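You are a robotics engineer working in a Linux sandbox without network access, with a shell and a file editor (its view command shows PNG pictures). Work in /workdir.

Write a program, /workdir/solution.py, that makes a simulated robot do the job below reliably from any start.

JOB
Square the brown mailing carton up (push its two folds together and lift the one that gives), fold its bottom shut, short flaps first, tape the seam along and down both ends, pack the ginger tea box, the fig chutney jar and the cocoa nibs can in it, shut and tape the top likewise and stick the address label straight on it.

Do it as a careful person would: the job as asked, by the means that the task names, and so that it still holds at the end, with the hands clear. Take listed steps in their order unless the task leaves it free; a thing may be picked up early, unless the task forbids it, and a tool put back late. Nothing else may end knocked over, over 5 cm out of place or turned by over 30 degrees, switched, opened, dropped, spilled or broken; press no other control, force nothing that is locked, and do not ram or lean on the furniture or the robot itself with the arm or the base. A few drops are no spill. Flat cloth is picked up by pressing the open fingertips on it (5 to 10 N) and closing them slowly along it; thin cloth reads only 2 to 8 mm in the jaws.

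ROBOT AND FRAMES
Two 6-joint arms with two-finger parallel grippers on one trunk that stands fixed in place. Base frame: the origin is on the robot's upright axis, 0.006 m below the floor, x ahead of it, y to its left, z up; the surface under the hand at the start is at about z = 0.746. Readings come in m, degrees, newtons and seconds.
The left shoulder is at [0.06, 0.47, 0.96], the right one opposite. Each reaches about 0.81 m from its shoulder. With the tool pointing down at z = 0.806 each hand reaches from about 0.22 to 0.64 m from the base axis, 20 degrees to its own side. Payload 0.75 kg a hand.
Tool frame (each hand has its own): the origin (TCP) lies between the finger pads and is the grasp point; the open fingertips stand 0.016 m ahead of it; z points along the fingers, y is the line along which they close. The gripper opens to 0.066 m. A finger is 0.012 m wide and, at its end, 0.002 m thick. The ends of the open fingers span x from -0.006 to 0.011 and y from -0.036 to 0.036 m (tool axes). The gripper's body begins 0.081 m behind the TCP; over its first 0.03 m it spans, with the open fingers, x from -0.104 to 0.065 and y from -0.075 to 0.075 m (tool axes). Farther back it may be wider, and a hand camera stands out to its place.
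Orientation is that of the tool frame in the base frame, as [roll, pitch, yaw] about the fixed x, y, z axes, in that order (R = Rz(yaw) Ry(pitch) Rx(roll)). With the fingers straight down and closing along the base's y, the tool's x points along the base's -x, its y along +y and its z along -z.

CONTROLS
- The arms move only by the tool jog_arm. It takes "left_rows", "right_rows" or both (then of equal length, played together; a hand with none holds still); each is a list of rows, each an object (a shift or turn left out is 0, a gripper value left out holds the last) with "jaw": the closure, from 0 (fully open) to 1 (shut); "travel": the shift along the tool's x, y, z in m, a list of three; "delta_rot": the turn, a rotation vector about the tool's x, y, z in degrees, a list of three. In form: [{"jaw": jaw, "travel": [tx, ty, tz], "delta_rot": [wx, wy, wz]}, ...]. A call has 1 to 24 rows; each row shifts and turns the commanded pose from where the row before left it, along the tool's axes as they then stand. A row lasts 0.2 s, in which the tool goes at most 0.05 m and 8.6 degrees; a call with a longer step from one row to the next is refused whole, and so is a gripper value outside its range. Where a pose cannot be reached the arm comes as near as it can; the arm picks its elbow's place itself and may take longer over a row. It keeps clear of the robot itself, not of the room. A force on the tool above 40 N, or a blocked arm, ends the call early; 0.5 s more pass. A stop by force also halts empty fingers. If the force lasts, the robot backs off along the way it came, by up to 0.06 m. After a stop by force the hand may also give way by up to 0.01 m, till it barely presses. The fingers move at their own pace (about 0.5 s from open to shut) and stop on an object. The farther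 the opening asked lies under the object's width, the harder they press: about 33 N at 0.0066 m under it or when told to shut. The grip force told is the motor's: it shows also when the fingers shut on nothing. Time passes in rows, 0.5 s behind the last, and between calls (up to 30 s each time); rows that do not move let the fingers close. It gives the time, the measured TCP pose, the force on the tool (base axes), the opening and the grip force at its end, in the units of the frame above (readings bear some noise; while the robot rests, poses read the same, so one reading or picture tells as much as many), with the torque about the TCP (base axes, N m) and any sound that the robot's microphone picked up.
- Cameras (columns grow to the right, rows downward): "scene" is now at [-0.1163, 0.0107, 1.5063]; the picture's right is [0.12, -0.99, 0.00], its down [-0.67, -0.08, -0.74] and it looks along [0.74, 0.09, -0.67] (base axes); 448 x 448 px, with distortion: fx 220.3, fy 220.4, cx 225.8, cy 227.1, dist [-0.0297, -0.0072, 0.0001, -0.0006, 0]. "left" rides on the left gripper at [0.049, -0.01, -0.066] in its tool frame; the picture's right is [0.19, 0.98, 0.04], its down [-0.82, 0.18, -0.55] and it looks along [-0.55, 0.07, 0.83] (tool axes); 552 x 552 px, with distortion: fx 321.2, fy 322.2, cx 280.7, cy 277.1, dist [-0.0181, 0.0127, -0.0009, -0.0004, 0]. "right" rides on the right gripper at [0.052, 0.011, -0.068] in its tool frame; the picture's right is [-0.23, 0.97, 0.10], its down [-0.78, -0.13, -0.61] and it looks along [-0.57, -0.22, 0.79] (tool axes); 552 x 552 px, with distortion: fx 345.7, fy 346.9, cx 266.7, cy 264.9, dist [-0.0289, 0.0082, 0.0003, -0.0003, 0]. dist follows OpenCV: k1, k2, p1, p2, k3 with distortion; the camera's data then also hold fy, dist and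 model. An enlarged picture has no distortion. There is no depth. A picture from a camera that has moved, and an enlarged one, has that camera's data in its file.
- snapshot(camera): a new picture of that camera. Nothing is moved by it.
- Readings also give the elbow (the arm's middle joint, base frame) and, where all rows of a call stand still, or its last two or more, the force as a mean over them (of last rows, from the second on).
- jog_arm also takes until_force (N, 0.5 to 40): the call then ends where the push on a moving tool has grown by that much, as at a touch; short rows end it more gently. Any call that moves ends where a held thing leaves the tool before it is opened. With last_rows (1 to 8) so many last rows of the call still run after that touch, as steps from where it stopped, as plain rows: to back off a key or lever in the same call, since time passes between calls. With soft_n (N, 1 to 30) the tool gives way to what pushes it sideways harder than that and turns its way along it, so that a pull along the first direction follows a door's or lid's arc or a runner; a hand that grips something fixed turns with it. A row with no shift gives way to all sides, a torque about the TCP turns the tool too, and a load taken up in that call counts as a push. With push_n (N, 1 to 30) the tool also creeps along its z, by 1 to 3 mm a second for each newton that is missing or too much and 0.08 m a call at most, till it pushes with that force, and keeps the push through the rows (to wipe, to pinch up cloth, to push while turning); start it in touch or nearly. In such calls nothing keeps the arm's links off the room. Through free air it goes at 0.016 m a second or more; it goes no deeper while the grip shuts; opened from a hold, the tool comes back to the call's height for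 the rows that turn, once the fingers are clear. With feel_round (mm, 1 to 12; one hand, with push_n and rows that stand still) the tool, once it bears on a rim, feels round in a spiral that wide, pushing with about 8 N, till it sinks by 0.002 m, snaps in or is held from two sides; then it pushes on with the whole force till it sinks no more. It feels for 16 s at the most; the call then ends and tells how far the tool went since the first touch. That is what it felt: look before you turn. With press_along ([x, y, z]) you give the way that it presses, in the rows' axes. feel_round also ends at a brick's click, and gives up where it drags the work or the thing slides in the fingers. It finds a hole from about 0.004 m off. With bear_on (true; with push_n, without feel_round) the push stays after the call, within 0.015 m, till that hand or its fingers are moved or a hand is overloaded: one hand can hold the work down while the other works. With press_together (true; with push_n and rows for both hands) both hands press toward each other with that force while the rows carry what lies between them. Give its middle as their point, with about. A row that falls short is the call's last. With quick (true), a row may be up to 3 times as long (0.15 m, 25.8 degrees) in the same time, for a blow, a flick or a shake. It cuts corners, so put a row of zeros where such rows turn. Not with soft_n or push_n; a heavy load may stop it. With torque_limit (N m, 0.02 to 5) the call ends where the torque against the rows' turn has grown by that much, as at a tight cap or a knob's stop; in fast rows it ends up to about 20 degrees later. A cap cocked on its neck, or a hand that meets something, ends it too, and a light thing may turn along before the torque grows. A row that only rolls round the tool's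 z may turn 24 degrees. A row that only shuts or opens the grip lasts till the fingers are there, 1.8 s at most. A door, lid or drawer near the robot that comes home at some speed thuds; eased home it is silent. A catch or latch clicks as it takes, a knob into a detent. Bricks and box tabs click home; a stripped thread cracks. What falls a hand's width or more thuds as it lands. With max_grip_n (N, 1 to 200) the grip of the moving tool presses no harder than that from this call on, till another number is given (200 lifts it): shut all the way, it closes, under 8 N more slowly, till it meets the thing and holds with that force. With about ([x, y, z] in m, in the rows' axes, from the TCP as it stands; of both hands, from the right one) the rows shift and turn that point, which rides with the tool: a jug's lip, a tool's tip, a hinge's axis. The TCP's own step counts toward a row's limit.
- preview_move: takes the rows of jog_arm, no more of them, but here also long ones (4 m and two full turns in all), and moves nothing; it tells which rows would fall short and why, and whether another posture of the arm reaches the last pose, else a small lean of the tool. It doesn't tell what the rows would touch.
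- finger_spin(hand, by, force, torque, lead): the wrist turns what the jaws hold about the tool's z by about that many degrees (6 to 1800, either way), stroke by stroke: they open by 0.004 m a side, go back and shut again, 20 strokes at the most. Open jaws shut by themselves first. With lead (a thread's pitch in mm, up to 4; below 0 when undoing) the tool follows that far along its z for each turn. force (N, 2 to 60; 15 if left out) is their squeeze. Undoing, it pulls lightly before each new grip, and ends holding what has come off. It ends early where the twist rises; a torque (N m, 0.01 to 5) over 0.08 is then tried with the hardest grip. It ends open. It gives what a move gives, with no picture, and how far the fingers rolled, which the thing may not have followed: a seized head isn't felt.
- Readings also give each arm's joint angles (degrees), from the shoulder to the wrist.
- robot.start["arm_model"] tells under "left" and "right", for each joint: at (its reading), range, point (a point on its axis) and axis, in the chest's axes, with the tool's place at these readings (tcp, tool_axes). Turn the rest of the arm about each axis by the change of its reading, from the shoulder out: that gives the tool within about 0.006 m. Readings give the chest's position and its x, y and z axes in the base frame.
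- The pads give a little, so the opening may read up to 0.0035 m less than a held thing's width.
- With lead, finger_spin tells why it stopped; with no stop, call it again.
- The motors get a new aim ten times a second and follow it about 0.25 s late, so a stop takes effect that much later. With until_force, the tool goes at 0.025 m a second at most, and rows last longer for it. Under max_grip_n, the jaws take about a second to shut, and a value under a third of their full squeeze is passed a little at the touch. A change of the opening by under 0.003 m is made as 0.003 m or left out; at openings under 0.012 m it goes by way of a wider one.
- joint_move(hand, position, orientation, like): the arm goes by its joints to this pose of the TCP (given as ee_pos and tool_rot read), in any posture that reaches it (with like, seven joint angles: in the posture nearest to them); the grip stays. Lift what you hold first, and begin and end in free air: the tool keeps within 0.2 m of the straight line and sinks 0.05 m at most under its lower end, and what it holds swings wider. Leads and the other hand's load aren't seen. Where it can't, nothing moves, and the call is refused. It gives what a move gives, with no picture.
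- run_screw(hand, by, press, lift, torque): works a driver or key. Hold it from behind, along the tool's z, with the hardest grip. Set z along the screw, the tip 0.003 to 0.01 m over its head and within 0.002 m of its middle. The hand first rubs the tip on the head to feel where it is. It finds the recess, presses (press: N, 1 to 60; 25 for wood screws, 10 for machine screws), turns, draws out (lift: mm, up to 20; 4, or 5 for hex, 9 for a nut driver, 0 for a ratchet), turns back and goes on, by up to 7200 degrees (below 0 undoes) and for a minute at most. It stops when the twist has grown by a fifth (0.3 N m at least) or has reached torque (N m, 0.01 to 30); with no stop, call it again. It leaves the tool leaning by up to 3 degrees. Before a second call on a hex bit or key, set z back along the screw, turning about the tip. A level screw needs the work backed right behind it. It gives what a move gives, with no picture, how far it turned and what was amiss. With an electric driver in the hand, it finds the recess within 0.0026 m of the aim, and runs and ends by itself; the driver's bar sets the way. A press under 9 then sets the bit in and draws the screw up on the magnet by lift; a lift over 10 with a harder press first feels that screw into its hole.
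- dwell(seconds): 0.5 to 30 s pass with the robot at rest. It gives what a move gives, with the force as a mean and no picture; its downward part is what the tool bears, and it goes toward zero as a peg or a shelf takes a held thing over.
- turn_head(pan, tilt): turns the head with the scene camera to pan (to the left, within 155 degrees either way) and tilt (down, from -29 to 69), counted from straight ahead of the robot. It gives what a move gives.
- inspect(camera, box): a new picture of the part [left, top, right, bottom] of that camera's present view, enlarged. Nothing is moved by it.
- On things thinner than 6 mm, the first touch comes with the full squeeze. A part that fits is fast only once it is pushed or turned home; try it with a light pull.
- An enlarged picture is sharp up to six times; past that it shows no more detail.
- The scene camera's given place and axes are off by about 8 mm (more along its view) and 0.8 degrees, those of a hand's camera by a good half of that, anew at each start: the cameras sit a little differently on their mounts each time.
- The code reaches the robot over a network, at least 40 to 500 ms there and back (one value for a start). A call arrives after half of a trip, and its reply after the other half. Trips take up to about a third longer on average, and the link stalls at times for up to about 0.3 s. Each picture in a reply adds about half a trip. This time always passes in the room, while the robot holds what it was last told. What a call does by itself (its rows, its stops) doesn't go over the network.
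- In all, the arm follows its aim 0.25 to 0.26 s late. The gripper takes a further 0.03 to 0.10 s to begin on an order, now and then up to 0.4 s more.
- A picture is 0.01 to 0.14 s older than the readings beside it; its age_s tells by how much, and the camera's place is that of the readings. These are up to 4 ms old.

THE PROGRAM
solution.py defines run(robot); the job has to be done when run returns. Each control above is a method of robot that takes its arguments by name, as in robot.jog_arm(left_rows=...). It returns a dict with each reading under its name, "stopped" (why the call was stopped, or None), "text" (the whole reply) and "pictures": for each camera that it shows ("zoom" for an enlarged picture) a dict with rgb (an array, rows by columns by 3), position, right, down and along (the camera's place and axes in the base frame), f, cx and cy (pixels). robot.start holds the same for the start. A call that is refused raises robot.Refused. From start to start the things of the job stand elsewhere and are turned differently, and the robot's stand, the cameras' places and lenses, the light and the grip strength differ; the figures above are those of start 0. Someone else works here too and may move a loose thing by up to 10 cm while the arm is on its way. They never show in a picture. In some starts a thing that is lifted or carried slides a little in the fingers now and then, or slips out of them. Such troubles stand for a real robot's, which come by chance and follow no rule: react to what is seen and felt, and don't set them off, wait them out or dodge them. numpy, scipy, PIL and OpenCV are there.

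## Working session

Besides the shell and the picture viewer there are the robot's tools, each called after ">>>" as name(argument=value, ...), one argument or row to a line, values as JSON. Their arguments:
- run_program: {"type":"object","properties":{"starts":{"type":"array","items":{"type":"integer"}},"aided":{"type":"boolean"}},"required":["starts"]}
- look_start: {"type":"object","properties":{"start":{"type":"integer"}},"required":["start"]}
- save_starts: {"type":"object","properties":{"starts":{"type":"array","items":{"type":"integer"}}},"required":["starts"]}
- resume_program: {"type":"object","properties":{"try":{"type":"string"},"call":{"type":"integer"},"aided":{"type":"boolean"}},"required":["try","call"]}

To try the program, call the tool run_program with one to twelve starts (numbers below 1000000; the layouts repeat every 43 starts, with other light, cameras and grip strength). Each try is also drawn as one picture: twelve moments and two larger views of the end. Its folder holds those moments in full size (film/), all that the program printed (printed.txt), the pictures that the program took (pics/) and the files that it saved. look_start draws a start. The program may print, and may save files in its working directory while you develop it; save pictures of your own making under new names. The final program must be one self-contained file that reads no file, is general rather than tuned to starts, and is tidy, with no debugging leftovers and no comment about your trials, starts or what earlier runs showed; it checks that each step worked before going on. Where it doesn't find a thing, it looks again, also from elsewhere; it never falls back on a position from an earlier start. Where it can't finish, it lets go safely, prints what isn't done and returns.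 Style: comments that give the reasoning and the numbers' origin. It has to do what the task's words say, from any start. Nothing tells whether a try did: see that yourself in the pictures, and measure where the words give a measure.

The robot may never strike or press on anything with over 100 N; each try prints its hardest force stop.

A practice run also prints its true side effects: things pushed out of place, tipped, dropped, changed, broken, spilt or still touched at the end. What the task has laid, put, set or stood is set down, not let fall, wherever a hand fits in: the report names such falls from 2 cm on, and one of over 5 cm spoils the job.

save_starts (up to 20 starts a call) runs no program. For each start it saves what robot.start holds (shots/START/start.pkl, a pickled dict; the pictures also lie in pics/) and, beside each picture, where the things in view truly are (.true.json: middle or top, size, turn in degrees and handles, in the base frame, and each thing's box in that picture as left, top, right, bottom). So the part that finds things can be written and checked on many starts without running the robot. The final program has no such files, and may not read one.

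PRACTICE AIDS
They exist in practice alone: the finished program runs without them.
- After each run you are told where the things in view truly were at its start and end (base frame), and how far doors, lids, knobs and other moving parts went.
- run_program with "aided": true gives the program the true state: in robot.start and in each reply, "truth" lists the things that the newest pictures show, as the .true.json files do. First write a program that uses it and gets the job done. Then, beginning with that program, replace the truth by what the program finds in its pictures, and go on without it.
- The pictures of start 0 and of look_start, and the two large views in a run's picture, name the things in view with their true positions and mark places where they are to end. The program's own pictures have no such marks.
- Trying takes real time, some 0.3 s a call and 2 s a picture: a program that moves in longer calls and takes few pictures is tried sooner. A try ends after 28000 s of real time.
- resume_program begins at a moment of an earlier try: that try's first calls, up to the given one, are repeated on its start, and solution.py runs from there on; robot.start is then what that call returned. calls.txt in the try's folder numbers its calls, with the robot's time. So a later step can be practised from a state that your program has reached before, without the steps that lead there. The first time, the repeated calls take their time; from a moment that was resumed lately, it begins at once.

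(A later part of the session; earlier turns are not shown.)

View /tmp/m.png

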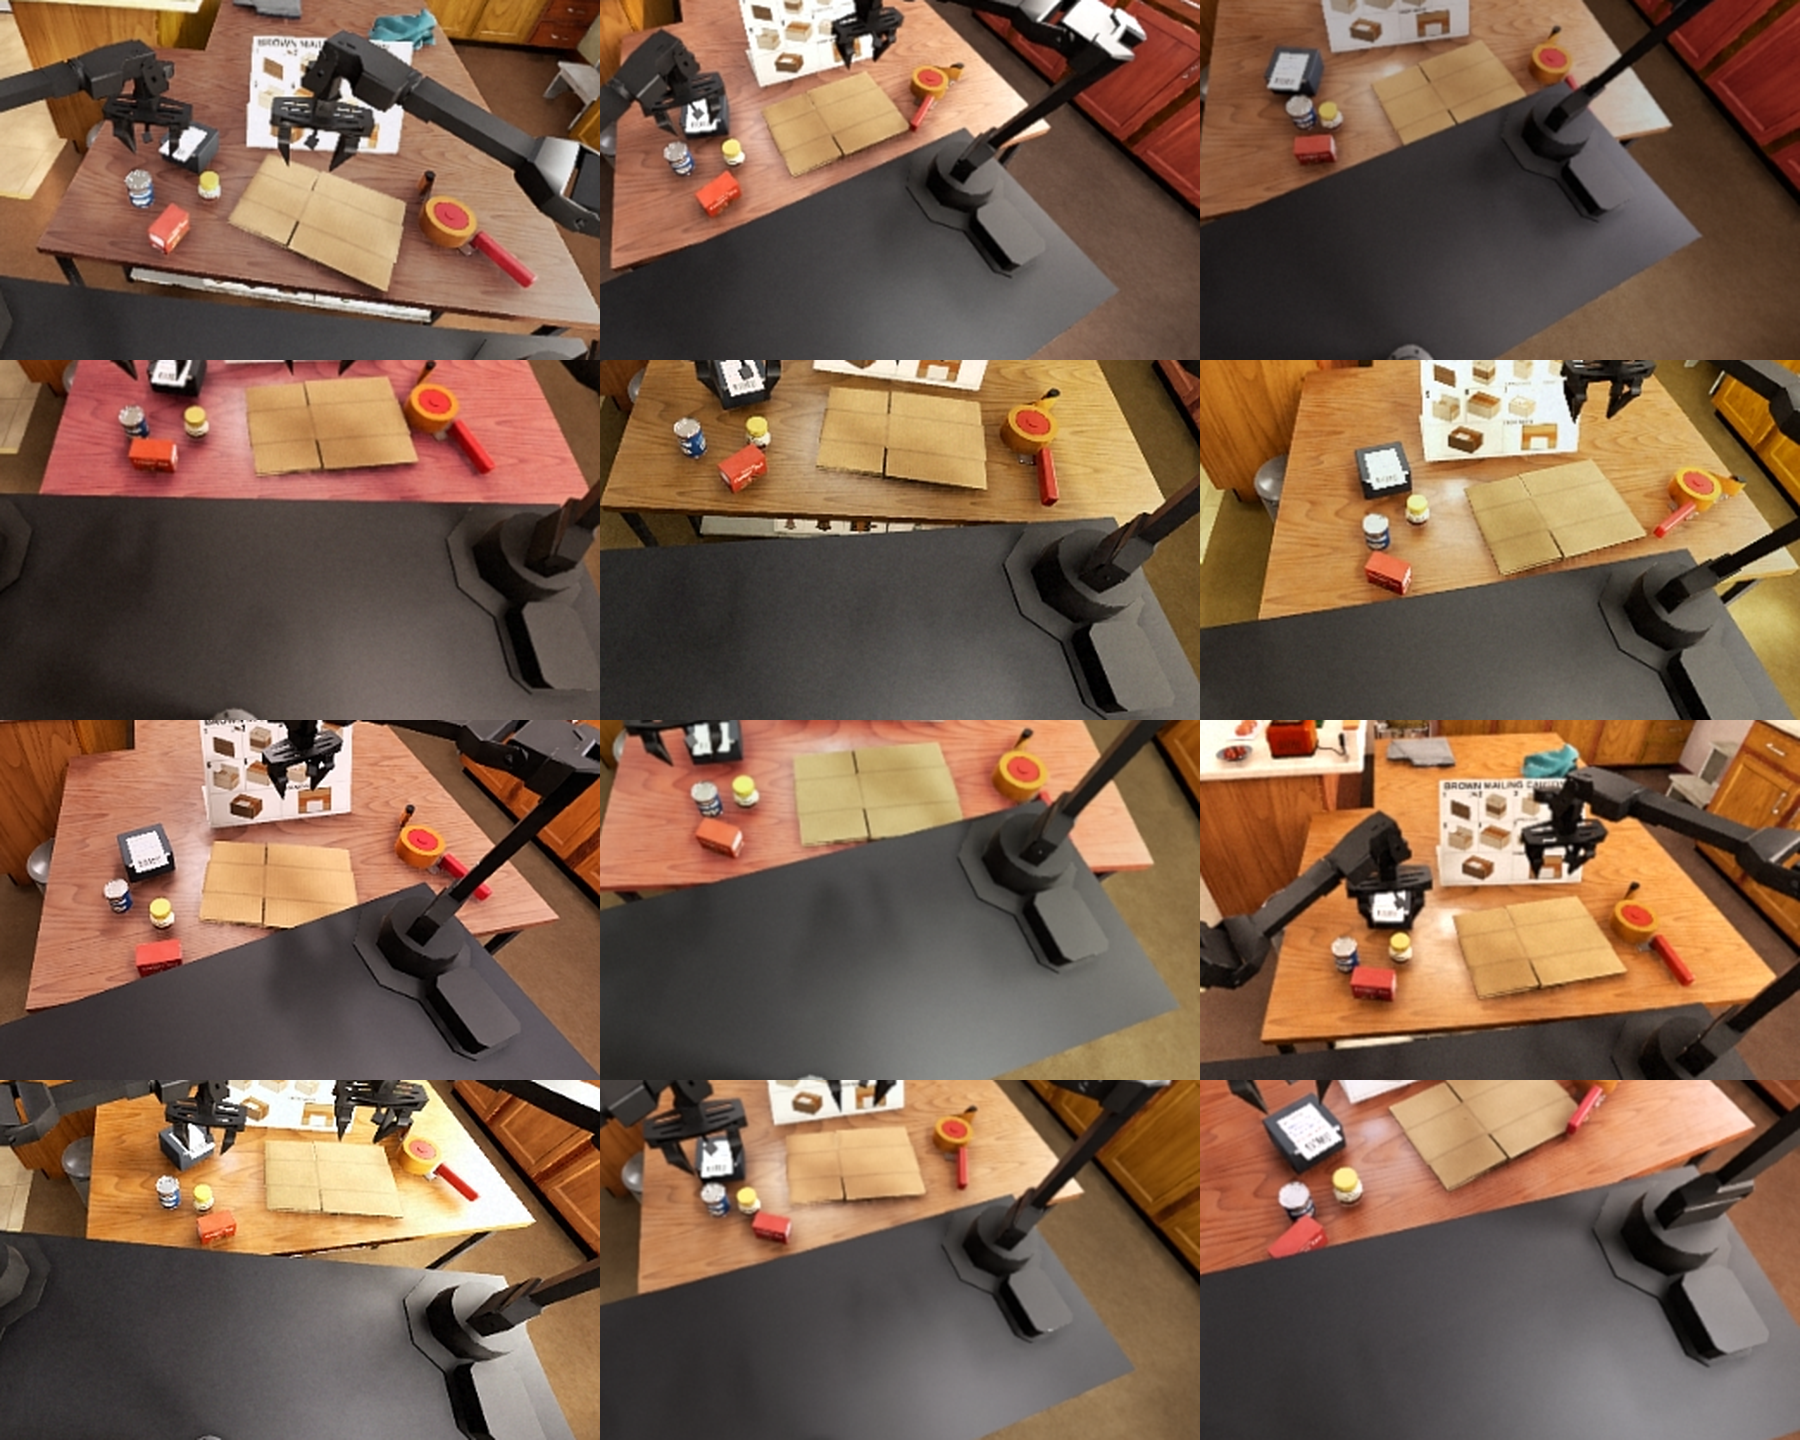

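```bash
cd /workdir; python3 -c "
import json,pickle,numpy as np
np.set_printoptions(precision=3,suppress=True)
for i in range(20):
  d=pickle.load(open(f'shots/{i}/start.pkl','rb'))
  T={}
  for c in ['scene','left','right']:
    for t in json.load(open(f'shots/{i}/pics/000_{c}.true.json'))['things']: T[t['name']]=t
  s=d['pictures']['scene']
  print(i,'cam',s['position'],s['f'],s['rgb'].shape,d['head pan, tilt'],d['pictures']['left']['rgb'].shape,d['pictures']['left']['f'],d['pictures']['right']['f'],d['chest position'],d['arm_model']['left']['point'][1])
  for n,t in T.items():
    if 'flap' in n or 'wall' in n: continue
    print('    ',n,t.get('centre',t.get('top')),t['size'],t['yaw'],t.get('foot_top_z'))
  print('    ',T['brown mailing carton left wall']['now'],T['brown mailing carton back wall']['pivot'])
"
```

```text
0 cam [-0.116  0.011  1.506] 220.3 (448, 448, 3) [6.7, 42.1] (552, 552, 3) 321.2 345.7 [-0.0, -0.0, 0.9602] [0.06, 0.47, 0.0]
     brown mailing carton [0.482, -0.117, 0.747] [0.22, 0.101, 0.004] -112.0 [0.746, 0.749]
     ginger tea box [0.352, 0.154, 0.776] [0.083, 0.048, 0.061] -26.0 [0.746, 0.807]
     brown mailing carton inside [0.44, -0.101, 0.824] [0.208, 0.138] -112.0 None
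     fig chutney jar [0.478, 0.081, 0.779] [0.052, 0.052, 0.066] -93.0 [0.746, 0.812]
     cocoa nibs can [0.447, 0.244, 0.783] [0.057, 0.057, 0.074] -76.0 [0.746, 0.82]
     address label [0.584, 0.161, 0.821] [0.076, 0.114, 0.0] -112.0 [0.82, 0.822]
     label feeder [0.608, 0.151, 0.783] [0.12, 0.118, 0.075] -112.0 [0.746, 0.821]
     2.0 [0.385, -0.359, 0.755]
1 cam [-0.13  -0.034  1.495] 194.8 (448, 448, 3) [-23.8, 49.5] (552, 552, 3) 364.7 328.0 [-0.0, -0.0, 0.96] [0.06, 0.47, 0.0]
     brown mailing carton [0.405, -0.277, 0.744] [0.22, 0.101, 0.004] -91.0 [0.742, 0.746]
     ginger tea box [0.296, 0.013, 0.774] [0.09, 0.046, 0.063] -72.0 [0.742, 0.806]
     brown mailing carton inside [0.36, -0.277, 0.821] [0.208, 0.138] -91.0 None
     fig chutney jar [0.393, -0.051, 0.775] [0.052, 0.052, 0.066] -123.0 [0.742, 0.808]
     cocoa nibs can [0.431, 0.079, 0.78] [0.054, 0.054, 0.075] -90.0 [0.742, 0.817]
     address label [0.521, -0.009, 0.817] [0.076, 0.114, 0.0] -107.0 [0.817, 0.818]
     label feeder [0.546, -0.017, 0.78] [0.12, 0.118, 0.075] -107.0 [0.742, 0.817]
     red tape gun [0.358, -0.644, 0.771] [0.307, 0.125, 0.058] -59.0 [0.742, 0.8]
     2.0 [0.402, -0.537, 0.751]
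2 cam [-0.14  -0.032  1.483] 195.8 (448, 448, 3) [-25.3, 58.2] (552, 552, 3) 380.3 350.1 [-0.0001, -0.0, 0.96] [0.06, 0.47, 0.0]
     ginger tea box [0.279, 0.022, 0.778] [0.084, 0.043, 0.063] 71.0 [0.747, 0.81]
     brown mailing carton inside [0.269, -0.286, 0.825] [0.208, 0.138] -88.0 None
     fig chutney jar [0.354, -0.038, 0.78] [0.052, 0.052, 0.066] -92.0 [0.747, 0.813]
     cocoa nibs can [0.392, 0.022, 0.782] [0.058, 0.058, 0.069] -105.0 [0.747, 0.816]
     address label [0.505, 0.017, 0.822] [0.076, 0.114, 0.0] -119.0 [0.821, 0.823]
     carton leaflet [0.634, -0.341, 0.88] [0.42, 0.193, 0.265] -104.0 [0.747, 1.012]
     red tape gun [0.235, -0.655, 0.776] [0.307, 0.125, 0.058] -14.0 [0.747, 0.805]
     2.0 [0.32, -0.545, 0.756]
3 cam [-0.137  0.001  1.478] 220.9 (448, 448, 3) [0.6, 61.6] (552, 552, 3) 338.0 340.2 [0.0001, 0.0, 0.96] [0.06, 0.47, 0.0]
     brown mailing carton [0.411, -0.128, 0.746] [0.22, 0.101, 0.004] -84.0 [0.744, 0.748]
     ginger tea box [0.304, 0.188, 0.773] [0.09, 0.048, 0.058] -94.0 [0.744, 0.802]
     brown mailing carton inside [0.367, -0.133, 0.823] [0.208, 0.138] -84.0 None
     fig chutney jar [0.39, 0.102, 0.777] [0.052, 0.052, 0.066] -91.0 [0.744, 0.81]
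     cocoa nibs can [0.382, 0.24, 0.78] [0.052, 0.052, 0.071] -103.0 [0.744, 0.815]
     address label [0.525, 0.162, 0.819] [0.076, 0.114, 0.0] -98.0 [0.819, 0.82]
     label feeder [0.551, 0.158, 0.782] [0.12, 0.118, 0.075] -98.0 [0.744, 0.819]
     2.0 [0.44, -0.386, 0.753]
4 cam [-0.133 -0.005  1.482] 234.8 (448, 448, 3) [-3.8, 58.5] (552, 552, 3) 364.9 401.0 [-0.0, 0.0001, 0.9601] [0.06, 0.47, 0.0]
     brown mailing carton [0.481, -0.216, 0.746] [0.22, 0.101, 0.004] -104.0 [0.744, 0.747]
     ginger tea box [0.374, 0.075, 0.774] [0.09, 0.045, 0.061] -54.0 [0.744, 0.804]
     brown mailing carton inside [0.438, -0.205, 0.822] [0.208, 0.138] -104.0 None
     fig chutney jar [0.465, 0.042, 0.777] [0.052, 0.052, 0.066] -108.0 [0.744, 0.81]
     cocoa nibs can [0.458, 0.189, 0.782] [0.053, 0.053, 0.076] -136.0 [0.744, 0.82]
     address label [0.607, 0.073, 0.819] [0.076, 0.114, 0.0] -76.0 [0.818, 0.82]
     label feeder [0.632, 0.079, 0.781] [0.12, 0.118, 0.075] -76.0 [0.744, 0.819]
     2.0 [0.419, -0.468, 0.753]
5 cam [-0.125 -0.015  1.493] 229.2 (448, 448, 3) [-10.5, 50.6] (552, 552, 3) 402.5 314.5 [-0.0, -0.0001, 0.9599] [0.06, 0.47, 0.0]
     brown mailing carton [0.368, -0.337, 0.74] [0.22, 0.101, 0.004] -85.0 [0.739, 0.742]
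     ginger tea box [0.266, -0.007, 0.77] [0.083, 0.044, 0.062] -122.0 [0.739, 0.801]
     brown mailing carton inside [0.324, -0.341, 0.817] [0.208, 0.138] -85.0 None
     fig chutney jar [0.413, -0.09, 0.772] [0.052, 0.052, 0.066] -102.0 [0.739, 0.805]
     cocoa nibs can [0.365, 0.008, 0.776] [0.052, 0.052, 0.074] -103.0 [0.739, 0.813]
     address label [0.52, -0.029, 0.814] [0.076, 0.114, 0.0] -84.0 [0.813, 0.815]
     carton leaflet [0.675, -0.358, 0.871] [0.42, 0.193, 0.265] -95.0 [0.739, 1.004]
     2.0 [0.392, -0.595, 0.748]
6 cam [-0.126 -0.029  1.497] 212.8 (448, 448, 3) [-19.7, 48.0] (552, 552, 3) 355.7 309.8 [0.0, 0.0001, 0.9602] [0.06, 0.47, 0.0]
     ginger tea box [0.236, -0.011, 0.77] [0.089, 0.045, 0.058] -100.0 [0.741, 0.799]
     brown mailing carton inside [0.334, -0.249, 0.82] [0.208, 0.138] -117.0 None
     fig chutney jar [0.334, -0.039, 0.774] [0.052, 0.052, 0.066] -111.0 [0.741, 0.807]
     cocoa nibs can [0.415, 0.044, 0.775] [0.051, 0.051, 0.068] -113.0 [0.741, 0.809]
     address label [0.495, -0.046, 0.816] [0.076, 0.114, 0.0] -88.0 [0.816, 0.817]
     carton leaflet [0.639, -0.461, 0.874] [0.42, 0.193, 0.265] -101.0 [0.741, 1.006]
     label feeder [0.521, -0.045, 0.779] [0.12, 0.118, 0.075] -88.0 [0.741, 0.816]
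     2.0 [0.258, -0.501, 0.75]
7 cam [-0.139 -0.02   1.479] 226.1 (448, 448, 3) [-16.6, 61.0] (552, 552, 3) 397.5 368.5 [0.0, 0.0001, 0.9601] [0.06, 0.47, 0.0]
     brown mailing carton [0.357, -0.229, 0.748] [0.22, 0.101, 0.004] -100.0 [0.747, 0.75]
     ginger tea box [0.3, 0.059, 0.775] [0.08, 0.046, 0.057] 54.0 [0.747, 0.804]
     brown mailing carton inside [0.313, -0.221, 0.825] [0.208, 0.138] -100.0 None
     fig chutney jar [0.397, -0.012, 0.78] [0.052, 0.052, 0.066] -106.0 [0.747, 0.813]
     cocoa nibs can [0.397, 0.07, 0.782] [0.05, 0.05, 0.07] -91.0 [0.747, 0.817]
     address label [0.55, 0.031, 0.822] [0.076, 0.114, 0.0] -98.0 [0.821, 0.823]
     label feeder [0.576, 0.028, 0.784] [0.12, 0.118, 0.075] -98.0 [0.747, 0.822]
     carton leaflet [0.67, -0.384, 0.879] [0.42, 0.193, 0.265] -108.0 [0.747, 1.012]
     2.0 [0.314, -0.485, 0.756]
8 cam [-0.116 -0.011  1.508] 218.6 (448, 448, 3) [-6.7, 41.3] (552, 552, 3) 381.7 360.1 [0.0001, 0.0, 0.96] [0.06, 0.47, 0.0]
     brown mailing carton [0.426, -0.286, 0.742] [0.22, 0.101, 0.004] -87.0 [0.74, 0.744]
     ginger tea box [0.343, 0.043, 0.77] [0.091, 0.046, 0.058] -103.0 [0.74, 0.799]
     brown mailing carton inside [0.381, -0.288, 0.819] [0.208, 0.138] -87.0 None
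     fig chutney jar [0.429, -0.023, 0.773] [0.052, 0.052, 0.066] -105.0 [0.74, 0.806]
     cocoa nibs can [0.422, 0.106, 0.778] [0.054, 0.054, 0.075] -110.0 [0.74, 0.815]
     address label [0.543, -0.006, 0.816] [0.076, 0.114, 0.0] -99.0 [0.815, 0.816]
     label feeder [0.569, -0.01, 0.778] [0.12, 0.118, 0.075] -99.0 [0.74, 0.815]
     carton leaflet [0.744, -0.379, 0.873] [0.42, 0.193, 0.265] -95.0 [0.74, 1.006]
     2.0 [0.439, -0.545, 0.749]
9 cam [-0.133  0.007  1.483] 189.3 (448, 448, 3) [5.5, 58.2] (552, 552, 3) 316.1 342.0 [0.0001, -0.0001, 0.9601] [0.06, 0.47, 0.0]
     brown mailing carton [0.479, -0.203, 0.749] [0.22, 0.101, 0.004] -89.0 [0.747, 0.751]
     ginger tea box [0.266, 0.028, 0.778] [0.088, 0.045, 0.063] 115.0 [0.747, 0.81]
     brown mailing carton inside [0.434, -0.204, 0.826] [0.208, 0.138] -89.0 None
     fig chutney jar [0.346, 0.07, 0.78] [0.052, 0.052, 0.066] -51.0 [0.747, 0.813]
     cocoa nibs can [0.354, 0.16, 0.783] [0.055, 0.055, 0.072] -92.0 [0.747, 0.819]
     address label [0.511, 0.117, 0.822] [0.076, 0.114, 0.0] -47.0 [0.822, 0.823]
     label feeder [0.53, 0.135, 0.785] [0.12, 0.118, 0.075] -47.0 [0.747, 0.822]
     2.0 [0.484, -0.463, 0.756]
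10 cam [-0.136 -0.023  1.483] 195.2 (448, 448, 3) [-18.0, 57.9] (552, 552, 3) 338.4 395.4 [0.0001, 0.0001, 0.96] [0.06, 0.47, 0.0]
     brown mailing carton [0.456, -0.215, 0.75] [0.22, 0.101, 0.004] -102.0 [0.749, 0.752]
     ginger tea box [0.284, -0.028, 0.778] [0.081, 0.042, 0.059] -121.0 [0.749, 0.807]
     brown mailing carton inside [0.412, -0.206, 0.827] [0.208, 0.138] -102.0 None
     fig chutney jar [0.372, 0.014, 0.782] [0.052, 0.052, 0.066] -98.0 [0.749, 0.815]
     cocoa nibs can [0.399, 0.091, 0.785] [0.056, 0.056, 0.072] -113.0 [0.749, 0.82]
     address label [0.505, 0.066, 0.824] [0.076, 0.114, 0.0] -98.0 [0.823, 0.825]
     label feeder [0.531, 0.062, 0.786] [0.12, 0.118, 0.075] -98.0 [0.749, 0.824]
     2.0 [0.403, -0.47, 0.758]
11 cam [-0.137 -0.018  1.481] 254.4 (448, 448, 3) [-14.1, 59.9] (552, 552, 3) 373.8 325.5 [-0.0001, -0.0002, 0.9601] [0.06, 0.47, 0.0]
     brown mailing carton [0.437, -0.247, 0.734] [0.22, 0.101, 0.004] -74.0 [0.732, 0.736]
     ginger tea box [0.225, 0.112, 0.764] [0.091, 0.042, 0.064] 127.0 [0.732, 0.796]
     brown mailing carton inside [0.394, -0.26, 0.811] [0.208, 0.138] -74.0 None
     fig chutney jar [0.325, 0.009, 0.765] [0.052, 0.052, 0.066] -78.0 [0.732, 0.798]
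     cocoa nibs can [0.31, 0.104, 0.765] [0.051, 0.051, 0.067] -62.0 [0.732, 0.799]
     address label [0.443, 0.059, 0.807] [0.076, 0.114, 0.0] -65.0 [0.806, 0.808]
     red tape gun [0.469, -0.569, 0.761] [0.307, 0.125, 0.058] -49.0 [0.732, 0.79]
     label feeder [0.467, 0.07, 0.769] [0.12, 0.118, 0.075] -65.0 [0.732, 0.807]
     2.0 [0.51, -0.497, 0.74]
12 cam [-0.132 -0.033  1.492] 230.5 (448, 448, 3) [-23.7, 51.3] (552, 552, 3) 337.9 400.8 [-0.0, -0.0001, 0.9599] [0.06, 0.47, 0.0]
     brown mailing carton [0.359, -0.319, 0.734] [0.22, 0.101, 0.004] -117.0 [0.733, 0.736]
     ginger tea box [0.256, -0.047, 0.764] [0.084, 0.047, 0.062] -100.0 [0.733, 0.795]
     brown mailing carton inside [0.32, -0.299, 0.811] [0.208, 0.138] -117.0 None
     fig chutney jar [0.384, -0.118, 0.766] [0.052, 0.052, 0.066] -83.0 [0.733, 0.799]
     cocoa nibs can [0.393, 0.036, 0.767] [0.051, 0.051, 0.068] -140.0 [0.733, 0.801]
     address label [0.536, -0.073, 0.808] [0.076, 0.114, 0.0] -88.0 [0.807, 0.808]
     label feeder [0.562, -0.072, 0.77] [0.12, 0.118, 0.075] -88.0 [0.733, 0.808]
     red tape gun [0.334, -0.728, 0.762] [0.307, 0.125, 0.058] -10.0 [0.733, 0.791]
     2.0 [0.24, -0.55, 0.742]
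13 cam [-0.134 -0.025  1.486] 177.6 (448, 448, 3) [-18.7, 55.9] (552, 552, 3) 346.7 343.9 [0.0, 0.0001, 0.9599] [0.06, 0.47, 0.0]
     brown mailing carton [0.471, -0.221, 0.749] [0.22, 0.101, 0.004] -104.0 [0.747, 0.75]
     ginger tea box [0.244, 0.085, 0.779] [0.088, 0.048, 0.064] -78.0 [0.747, 0.811]
     brown mailing carton inside [0.428, -0.211, 0.825] [0.208, 0.138] -104.0 None
     fig chutney jar [0.371, -0.006, 0.78] [0.052, 0.052, 0.066] -87.0 [0.747, 0.813]
     cocoa nibs can [0.335, 0.126, 0.786] [0.058, 0.058, 0.078] -60.0 [0.747, 0.825]
     address label [0.485, 0.119, 0.822] [0.076, 0.114, 0.0] -91.0 [0.821, 0.823]
     label feeder [0.511, 0.119, 0.784] [0.12, 0.118, 0.075] -91.0 [0.747, 0.822]
     carton leaflet [0.742, -0.207, 0.879] [0.42, 0.193, 0.265] -82.0 [0.747, 1.012]
     2.0 [0.409, -0.474, 0.756]
14 cam [-0.129 -0.013  1.488] 218.4 (448, 448, 3) [-9.2, 54.2] (552, 552, 3) 355.4 360.8 [-0.0, -0.0002, 0.96] [0.06, 0.47, 0.0]
     brown mailing carton [0.476, -0.149, 0.742] [0.22, 0.101, 0.004] -69.0 [0.74, 0.743]
     ginger tea box [0.321, 0.067, 0.77] [0.084, 0.046, 0.061] -168.0 [0.74, 0.801]
     brown mailing carton inside [0.434, -0.165, 0.818] [0.208, 0.138] -69.0 None
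     fig chutney jar [0.41, 0.032, 0.773] [0.052, 0.052, 0.066] -95.0 [0.74, 0.806]
     cocoa nibs can [0.372, 0.179, 0.777] [0.051, 0.051, 0.075] -88.0 [0.74, 0.815]
     address label [0.519, 0.138, 0.815] [0.076, 0.114, 0.0] -51.0 [0.814, 0.816]
     label feeder [0.539, 0.154, 0.777] [0.12, 0.118, 0.075] -51.0 [0.74, 0.815]
     2.0 [0.57, -0.392, 0.749]
15 cam [-0.122 -0.002  1.496] 225.1 (448, 448, 3) [-1.4, 48.6] (552, 552, 3) 347.3 388.7 [-0.0, 0.0, 0.9598] [0.06, 0.47, 0.0]
     brown mailing carton [0.38, -0.234, 0.745] [0.22, 0.101, 0.004] -98.0 [0.743, 0.747]
     ginger tea box [0.264, 0.061, 0.772] [0.089, 0.047, 0.058] -89.0 [0.743, 0.801]
     brown mailing carton inside [0.335, -0.228, 0.822] [0.208, 0.138] -98.0 None
     fig chutney jar [0.365, 0.007, 0.776] [0.052, 0.052, 0.066] -82.0 [0.743, 0.809]
     cocoa nibs can [0.34, 0.11, 0.781] [0.052, 0.052, 0.076] -89.0 [0.743, 0.819]
     address label [0.498, 0.045, 0.818] [0.076, 0.114, 0.0] -118.0 [0.818, 0.819]
     label feeder [0.521, 0.032, 0.781] [0.12, 0.118, 0.075] -118.0 [0.743, 0.818]
     carton leaflet [0.648, -0.298, 0.876] [0.42, 0.193, 0.265] -97.0 [0.743, 1.009]
     2.0 [0.344, -0.491, 0.752]
16 cam [-0.127  0.013  1.49 ] 251.1 (448, 448, 3) [9.0, 52.7] (552, 552, 3) 362.4 345.7 [-0.0, -0.0001, 0.9601] [0.06, 0.47, 0.0]
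     brown mailing carton [0.44, -0.133, 0.739] [0.22, 0.101, 0.004] -101.0 [0.737, 0.74]
     ginger tea box [0.271, 0.129, 0.766] [0.085, 0.042, 0.057] -34.0 [0.737, 0.794]
     brown mailing carton inside [0.396, -0.124, 0.815] [0.208, 0.138] -101.0 None
     fig chutney jar [0.41, 0.119, 0.77] [0.052, 0.052, 0.066] -80.0 [0.737, 0.803]
     cocoa nibs can [0.339, 0.207, 0.77] [0.058, 0.058, 0.067] -114.0 [0.737, 0.803]
     address label [0.537, 0.135, 0.812] [0.076, 0.114, 0.0] -70.0 [0.811, 0.813]
     label feeder [0.561, 0.144, 0.774] [0.12, 0.118, 0.075] -70.0 [0.737, 0.812]
     carton leaflet [0.695, -0.222, 0.87] [0.42, 0.193, 0.265] -92.0 [0.737, 1.002]
     2.0 [0.391, -0.388, 0.746]
17 cam [-0.132  0.003  1.484] 202.9 (448, 448, 3) [2.1, 57.7] (552, 552, 3) 337.5 389.1 [0.0002, -0.0001, 0.96] [0.06, 0.47, 0.0]
     brown mailing carton [0.414, -0.112, 0.744] [0.22, 0.101, 0.004] -89.0 [0.743, 0.746]
     ginger tea box [0.217, 0.195, 0.774] [0.088, 0.047, 0.063] -88.0 [0.743, 0.806]
     brown mailing carton inside [0.369, -0.113, 0.821] [0.208, 0.138] -89.0 None
     fig chutney jar [0.298, 0.149, 0.776] [0.052, 0.052, 0.066] -53.0 [0.743, 0.809]
     cocoa nibs can [0.287, 0.214, 0.782] [0.05, 0.05, 0.078] -131.0 [0.743, 0.82]
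     address label [0.42, 0.239, 0.818] [0.076, 0.114, 0.0] -100.0 [0.817, 0.819]
     label feeder [0.446, 0.235, 0.78] [0.12, 0.118, 0.075] -100.0 [0.743, 0.818]
     carton leaflet [0.681, -0.133, 0.875] [0.42, 0.193, 0.265] -99.0 [0.743, 1.008]
     2.0 [0.42, -0.372, 0.752]
18 cam [-0.133 -0.005  1.483] 232.7 (448, 448, 3) [-3.7, 58.1] (552, 552, 3) 387.9 329.3 [0.0001, 0.0, 0.9599] [0.06, 0.47, 0.0]
     brown mailing carton [0.461, -0.124, 0.733] [0.22, 0.101, 0.004] -82.0 [0.731, 0.734]
     ginger tea box [0.249, 0.167, 0.76] [0.087, 0.047, 0.058] -53.0 [0.731, 0.788]
     brown mailing carton inside [0.417, -0.13, 0.809] [0.208, 0.138] -82.0 None
     fig chutney jar [0.386, 0.117, 0.764] [0.052, 0.052, 0.066] -69.0 [0.731, 0.797]
     cocoa nibs can [0.36, 0.197, 0.769] [0.052, 0.052, 0.075] -66.0 [0.731, 0.806]
     address label [0.468, 0.205, 0.806] [0.076, 0.114, 0.0] -74.0 [0.805, 0.807]
     label feeder [0.493, 0.212, 0.768] [0.12, 0.118, 0.075] -74.0 [0.731, 0.806]
     2.0 [0.499, -0.381, 0.74]
19 cam [-0.142 -0.004  1.474] 221.7 (448, 448, 3) [-3.4, 65.0] (552, 552, 3) 349.0 392.7 [-0.0002, -0.0001, 0.96] [0.06, 0.47, 0.0]
     brown mailing carton [0.461, -0.109, 0.746] [0.22, 0.101, 0.004] -83.0 [0.744, 0.748]
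     ginger tea box [0.222, 0.075, 0.772] [0.09, 0.048, 0.056] -75.0 [0.744, 0.801]
     brown mailing carton inside [0.417, -0.115, 0.823] [0.208, 0.138] -83.0 None
     fig chutney jar [0.374, 0.06, 0.777] [0.052, 0.052, 0.066] -68.0 [0.744, 0.81]
     cocoa nibs can [0.301, 0.202, 0.78] [0.054, 0.054, 0.071] -50.0 [0.744, 0.815]
     address label [0.461, 0.185, 0.819] [0.076, 0.114, 0.0] -83.0 [0.819, 0.82]
     label feeder [0.487, 0.189, 0.782] [0.12, 0.118, 0.075] -83.0 [0.744, 0.819]
     2.0 [0.495, -0.367, 0.753]
```

```bash
cd /workdir; cat > solution.py <<'EOF'
import numpy as np
def box_of(p, P, r):
    d=np.array(P)-p['position']; z=d@p['along']
    u=p['cx']+p['f']*(d@p['right'])/z; v=p['cy']+p['f']*(d@p['down'])/z
    h=p['f']*r/z
    return [int(u-h),int(v-h),int(u+h),int(v+h)]
def run(robot):
    print([x for x in dir(robot) if not x.startswith('_')])
    print(robot.start.get('truth'))
    r=robot.joint_move(hand='right',position=[0.25,-0.75,1.1],orientation=[180,0,120]); print(r['text'])
    r=robot.joint_move(hand='left',position=[0.35,0.5,1.05],orientation=[180,0,180]); print(r['text'])
    r=robot.turn_head(pan=-20,tilt=45); print(r['text'], r.keys(), r['pictures'].keys())
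    r=robot.snapshot(camera='scene'); p=r['pictures']['scene']
    for t in r['truth']: print(t)
    T={t['name']:t for t in r['truth']}
    for n,rad in [('carton leaflet',0.25),('red tape gun',0.2),('label feeder',0.13),('brown mailing carton',0.3)]:
        if n in T:
            r=robot.inspect(camera='scene',box=box_of(p,T[n]['centre'],rad)); print(r['text'],{k:v for k,v in r['pictures']['zoom'].items() if k!='rgb'},r['pictures']['zoom']['rgb'].shape)
    r=robot.jog_arm(right_rows=[{'jaw':1}]); print(r['text'], r['pictures'].keys())
EOF
```

```text
(no output)
```

>>> run_program(
  starts=[0],
  aided=true,
)

```text
start 0: the program ran to its end; ended at 8 s after 6 calls; force stops 0; side effects: none; picture: runs/002_start0/film.png
truly, at the start (base frame, m): brown mailing carton middle [0.482, -0.117, 0.747], turned -112.0 degrees; ginger tea box middle [0.352, 0.154, 0.776], turned -26.0 degrees; brown mailing carton inside top [0.44, -0.101, 0.824], turned -112.0 degrees; fig chutney jar middle [0.478, 0.081, 0.779], turned -93.0 degrees; cocoa nibs can middle [0.447, 0.244, 0.783], turned -76.0 degrees; address label middle [0.584, 0.161, 0.821], turned -112.0 degrees; brown mailing carton front bottom flap middle [0.399, -0.084, 0.747], turned to 0.0 degrees (shut 90.0, open 0.0); brown mailing carton left bottom flap middle [0.416, -0.053, 0.754], turned to 0.0 degrees (shut 90.0, open 0.0); brown mailing carton back bottom flap middle [0.343, -0.223, 0.757], turned to 0.0 degrees (shut 90.0, open 0.0); label feeder middle [0.608, 0.151, 0.783], turned -112.0 degrees; brown mailing carton left wall middle [0.495, -0.085, 0.754], turned to 2.0 degrees (shut 90.0, open 0.0); brown mailing carton back wall middle [0.426, -0.256, 0.757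], turned to 178.0 degrees (shut 90.0, open 0.0); brown mailing carton left top flap middle [0.574, -0.116, 0.754], turned to 0.0 degrees (shut 90.0, open 0.0); brown mailing carton front top flap middle [0.564, -0.15, 0.747], turned to 0.0 degrees (shut 90.0, open 0.0); brown mailing carton back top flap middle [0.508, -0.289, 0.757], turned to 0.0 degrees (shut 90.0, open 0.0)
truly, at the end (base frame, m): brown mailing carton middle [0.482, -0.117, 0.747], turned -112.0 degrees; ginger tea box middle [0.352, 0.154, 0.776], turned -26.0 degrees; brown mailing carton inside top [0.44, -0.101, 0.824], turned -112.0 degrees; fig chutney jar middle [0.478, 0.081, 0.779], turned -93.0 degrees; cocoa nibs can middle [0.447, 0.244, 0.783], turned -76.0 degrees; address label middle [0.584, 0.161, 0.821], turned -112.0 degrees
truly, parts that move: brown mailing carton front bottom flap turns from 90 (shut) to 0 (open) degrees: 0 at the start, 0 to 0 on the way, 0 at the end; brown mailing carton left bottom flap turns from 90 (shut) to 0 (open) degrees: 0 at the start, 0 to 0 on the way, 0 at the end; brown mailing carton back bottom flap turns from 90 (shut) to 0 (open) degrees: 0 at the start, 0 to 0 on the way, 0 at the end; brown mailing carton left wall turns from 90 (shut) to 0 (open) degrees: 2 at the start, 2 to 2 on the way, 2 at the end; brown mailing carton back wall turns from 90 (shut) to 0 (open) degrees: 178 at the start, 178 to 178 on the way, 178 at the end; brown mailing carton left top flap turns from 90 (shut) to 0 (open) degrees: 0 at the start, 0 to 0 on the way, 0 at the end; brown mailing carton front top flap turns from 90 (shut) to 0 (open) degrees: 0 at the start, 0 to 0 on the way, 0 at the end; brown mailing carton back top flap turns from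 90 (shut) to 0 (open) degrees: 0 at the start, 0 to 0 on the way, 0 at the end
, 0.0], [0.0, 1.0, 0.0], [0.0, 0.0, 1.0]]
head pan, tilt: [-19.9, 44.9] dict_keys(['stopped', 'text', 't', 'left_ee_pos', 'left_tool_rot', 'left_force', 'left_wrist_torque', 'left_grip_width', 'left_finger_force', 'left_joint angles', 'left_elbow', 'right_ee_pos', 'right_tool_rot', 'right_force', 'right_wrist_torque', 'right_grip_width', 'right_finger_force', 'right_joint angles', 'right_elbow', 'chest position', 'chest axes', 'head pan, tilt', 'truth', 'pictures']) dict_keys([])
{'name': 'brown mailing carton', 'centre': [0.482, -0.117, 0.747], 'size': [0.22, 0.101, 0.004], 'yaw': -112.0, 'tilt': 0, 'foot_top_z': [0.746, 0.749]}
{'name': 'ginger tea box', 'centre': [0.352, 0.154, 0.776], 'size': [0.083, 0.048, 0.061], 'yaw': -26.0, 'tilt': 0, 'foot_top_z': [0.746, 0.807]}
{'name': 'brown mailing carton inside', 'top': [0.44, -0.101, 0.824], 'size': [0.208, 0.138], 'yaw': -112.0}
{'name': 'fig chutney jar', 'centre': [0.478, 0.081, 0.779], 'size': [0.052, 0.052, 0.066], 'yaw': -93.0, 'tilt': 0, 'foot_top_z': [0.746, 0.812]}
{'name': 'cocoa nibs can', 'centre': [0.447, 0.244, 0.783], 'size': [0.057, 0.057, 0.074], 'yaw': -76.0, 'tilt': 0, 'foot_top_z': [0.746, 0.82]}
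{'name': 'address label', 'centre': [0.584, 0.161, 0.821], 'size': [0.076, 0.114, 0.0], 'yaw': -112.0, 'tilt': 0, 'foot_top_z': [0.82, 0.822]}
3.19 times; it has an f, cx and cy of its own {'position': array([-0.1236, -0.0303,  1.5018]), 'right': array([-0.3413, -0.94  ,  0.    ]), 'down': array([-0.6638,  0.241 , -0.708 ]), 'along': array([ 0.6655, -0.2416, -0.7062]), 'f': 702.6, 'cx': 318.6, 'cy': 143.3, 'age_s': 0.042} (448, 448, 3)
t: 7.9
left_ee_pos: [0.3534, 0.4988, 1.0431]
left_tool_rot: [-179.9, -1.2, 179.8]
left_force: [10.1, 0.6, 3.8]
left_mean force: [10.75, 0.12, 2.68]
left_wrist_torque: [0.01, -0.31, 0.01]
left_grip_width: 0.0659
left_finger_force: 0.0
left_joint angles: [-5.6, -11.2, 0.0, 105.6, 0.0, 86.8, -5.8]
left_elbow: [0.0601, 0.4701, 1.266]
right_ee_pos: [0.2526, -0.7538, 1.0893]
right_tool_rot: [-179.8, -1.7, 120.0]
right_force: [5.4, -7.9, 2.0]
right_mean force: [6.32, -8.35, 3.18]
right_wrist_torque: [-0.09, 0.0, -0.01]
right_grip_width: 0.0
right_finger_force: 25.9
right_joint angles: [-55.8, -1.8, 0.0, 86.6, 0.0, 97.0, 4.2]
right_elbow: [0.0881, -0.5111, 1.2621]
right joints allow a turn about the tool's z of: [170.0, -180.0]
chest position: [-0.0, -0.0, 0.9602]
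chest axes: [[1.0, 0.0, 0.0], [0.0, 1.0, 0.0], [0.0, 0.0, 1.0]]
head pan, tilt: [-20.0, 44.9] dict_keys([])
```

```bash
cd /workdir; ls -R runs/002_start0; cat runs/002_start0/calls.txt; head -c 1500 runs/002_start0/printed.txt
```

```text
runs/002_start0:
calls.txt
film
film.png
pics
printed.txt
solution.py

runs/002_start0/film:
00_0s.png
01_0s.png
02_6s.png
03_6s.png
04_6s.png
05_6s.png
06_6s.png
07_6s.png
08_6s.png
09_6s.png
10_8s.png
11_8s.png

runs/002_start0/pics:
000_left.json
000_left.png
000_right.json
000_right.png
000_scene.json
000_scene.png
005_scene.json
005_scene.png
006_zoom.json
006_zoom.png
1 2.9 s joint_move
2 4.7 s joint_move
3 6.1 s turn_head
4 6.2 s snapshot
5 6.4 s inspect
6 7.9 s jog_arm
['Refused', 'start']
[{'name': 'brown mailing carton', 'centre': [0.482, -0.117, 0.747], 'size': [0.22, 0.101, 0.004], 'yaw': -112.0, 'tilt': 0, 'foot_top_z': [0.746, 0.749]}, {'name': 'ginger tea box', 'centre': [0.352, 0.154, 0.776], 'size': [0.083, 0.048, 0.061], 'yaw': -26.0, 'tilt': 0, 'foot_top_z': [0.746, 0.807]}, {'name': 'brown mailing carton inside', 'top': [0.44, -0.101, 0.824], 'size': [0.208, 0.138], 'yaw': -112.0}, {'name': 'fig chutney jar', 'centre': [0.478, 0.081, 0.779], 'size': [0.052, 0.052, 0.066], 'yaw': -93.0, 'tilt': 0, 'foot_top_z': [0.746, 0.812]}, {'name': 'cocoa nibs can', 'centre': [0.447, 0.244, 0.783], 'size': [0.057, 0.057, 0.074], 'yaw': -76.0, 'tilt': 0, 'foot_top_z': [0.746, 0.82]}, {'name': 'address label', 'centre': [0.584, 0.161, 0.821], 'size': [0.076, 0.114, 0.0], 'yaw': -112.0, 'tilt': 0, 'foot_top_z': [0.82, 0.822]}, {'name': 'brown mailing carton front bottom flap', 'centre': [0.399, -0.084, 0.747], 'handles': [[0.385, -0.04, 0.747]], 'moves': 'turns', 'axis': [0.37, 0.93, 0.0], 'pivot': [0.435, -0.098, 0.747], 'now':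 0.0, 'shut_open': [90.0, 0.0]}, {'name': 'brown mailing carton left bottom flap', 'centre': [0.416, -0.053, 0.754], 'handles': [[0.379, -0.064, 0.755]], 'moves': 'turns', 'axis': [-0.37, -0.93, 0.03], 'pivot': [0.451, -0.067, 0.754], 'now': 0.0, 'shut_open': [90.0, 0.0]}, {'name': 'brown mailing carton back bottom flap', 'centre': [0.343, -0.223, 0.757], 'handles': [[0.302, -0.245, 0.757]], 'moves': 'turns', 'axis': [-0
```

View /workdir/runs/002_start0/film.png

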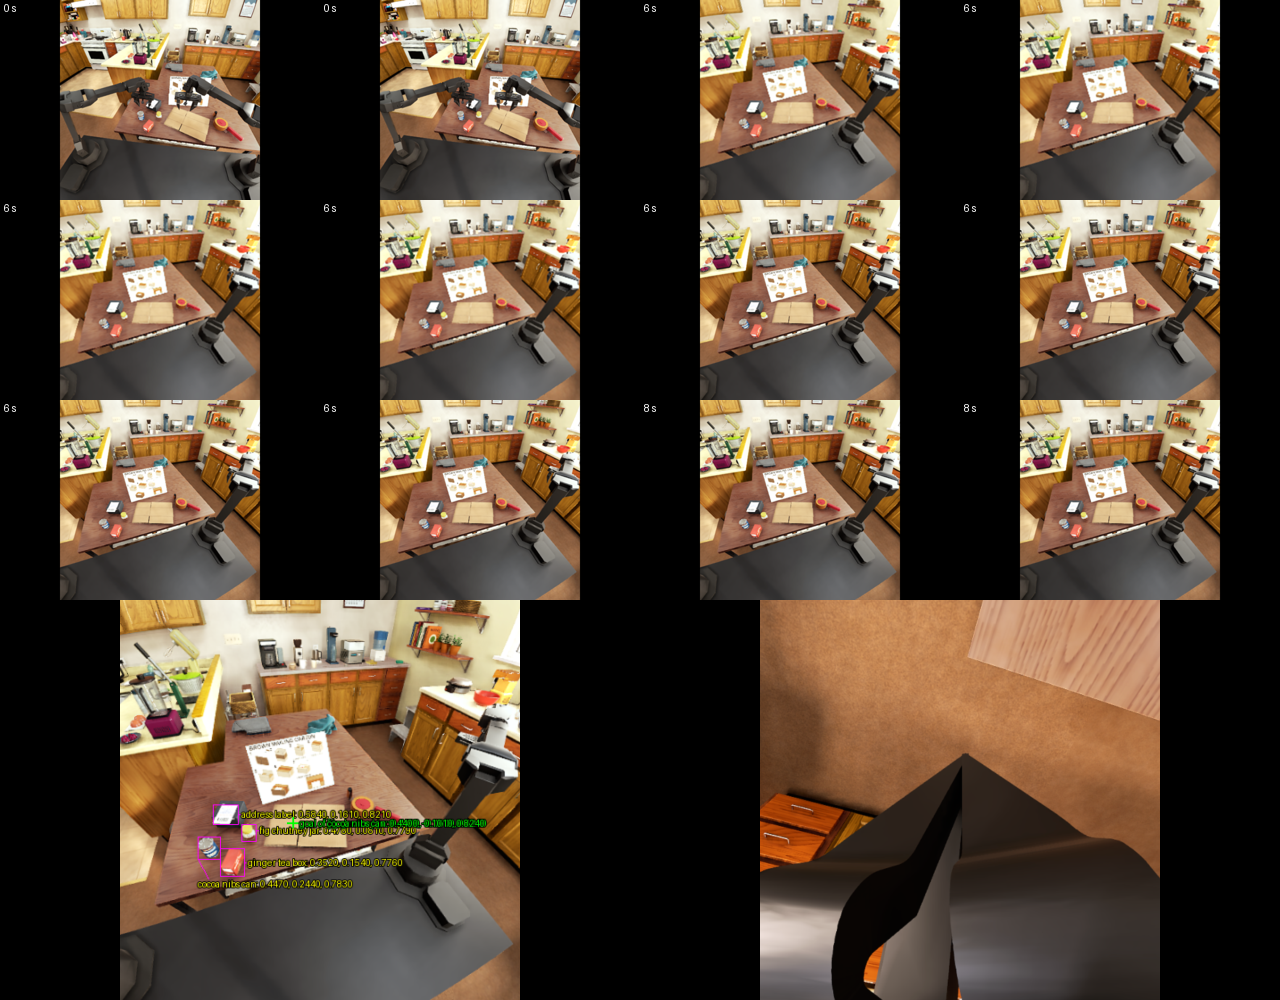

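```bash
cd /workdir; cat > solution.py <<'EOF'
import numpy as np, os
def box_of(p, P, r):
    d=np.array(P)-p['position']; z=d@p['along']
    u=p['cx']+p['f']*(d@p['right'])/z; v=p['cy']+p['f']*(d@p['down'])/z
    h=p['f']*r/z
    return [int(u-h),int(v-h),int(u+h),int(v+h)]
def run(robot):
    r=robot.joint_move(hand='right',position=[0.25,-0.75,1.1],orientation=[180,0,120])
    r=robot.joint_move(hand='left',position=[0.35,0.5,1.05],orientation=[180,0,180])
    r=robot.turn_head(pan=-20,tilt=45)
    r=robot.snapshot(camera='scene'); p=r['pictures']['scene']
    for P,rad in [([0.76,-0.2,0.88],0.27),([0.36,-0.5,0.77],0.2),([0.6,0.15,0.78],0.13)]:
        r=robot.inspect(camera='scene',box=box_of(p,P,rad))
    for pos,ori in [([0.40,-0.47,0.95],[180,0,180]),([0.5,-0.25,1.05],[180,35,180])]:
        try:
            r=robot.joint_move(hand='right',position=pos,orientation=ori); print(r['text'])
            r=robot.snapshot(camera='right')
            for t in r['truth']: print(t)
        except robot.Refused as e: print(e)
    for pos,ori in [([0.50,0.19,0.90],[180,0,160]),([0.50,0.19,0.86],[180,40,160])]:
        try:
            r=robot.joint_move(hand='left',position=pos,orientation=ori); print(r['text'])
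            r=robot.snapshot(camera='left')
        except robot.Refused as e: print(e)
EOF
```

```text
(no output)
```

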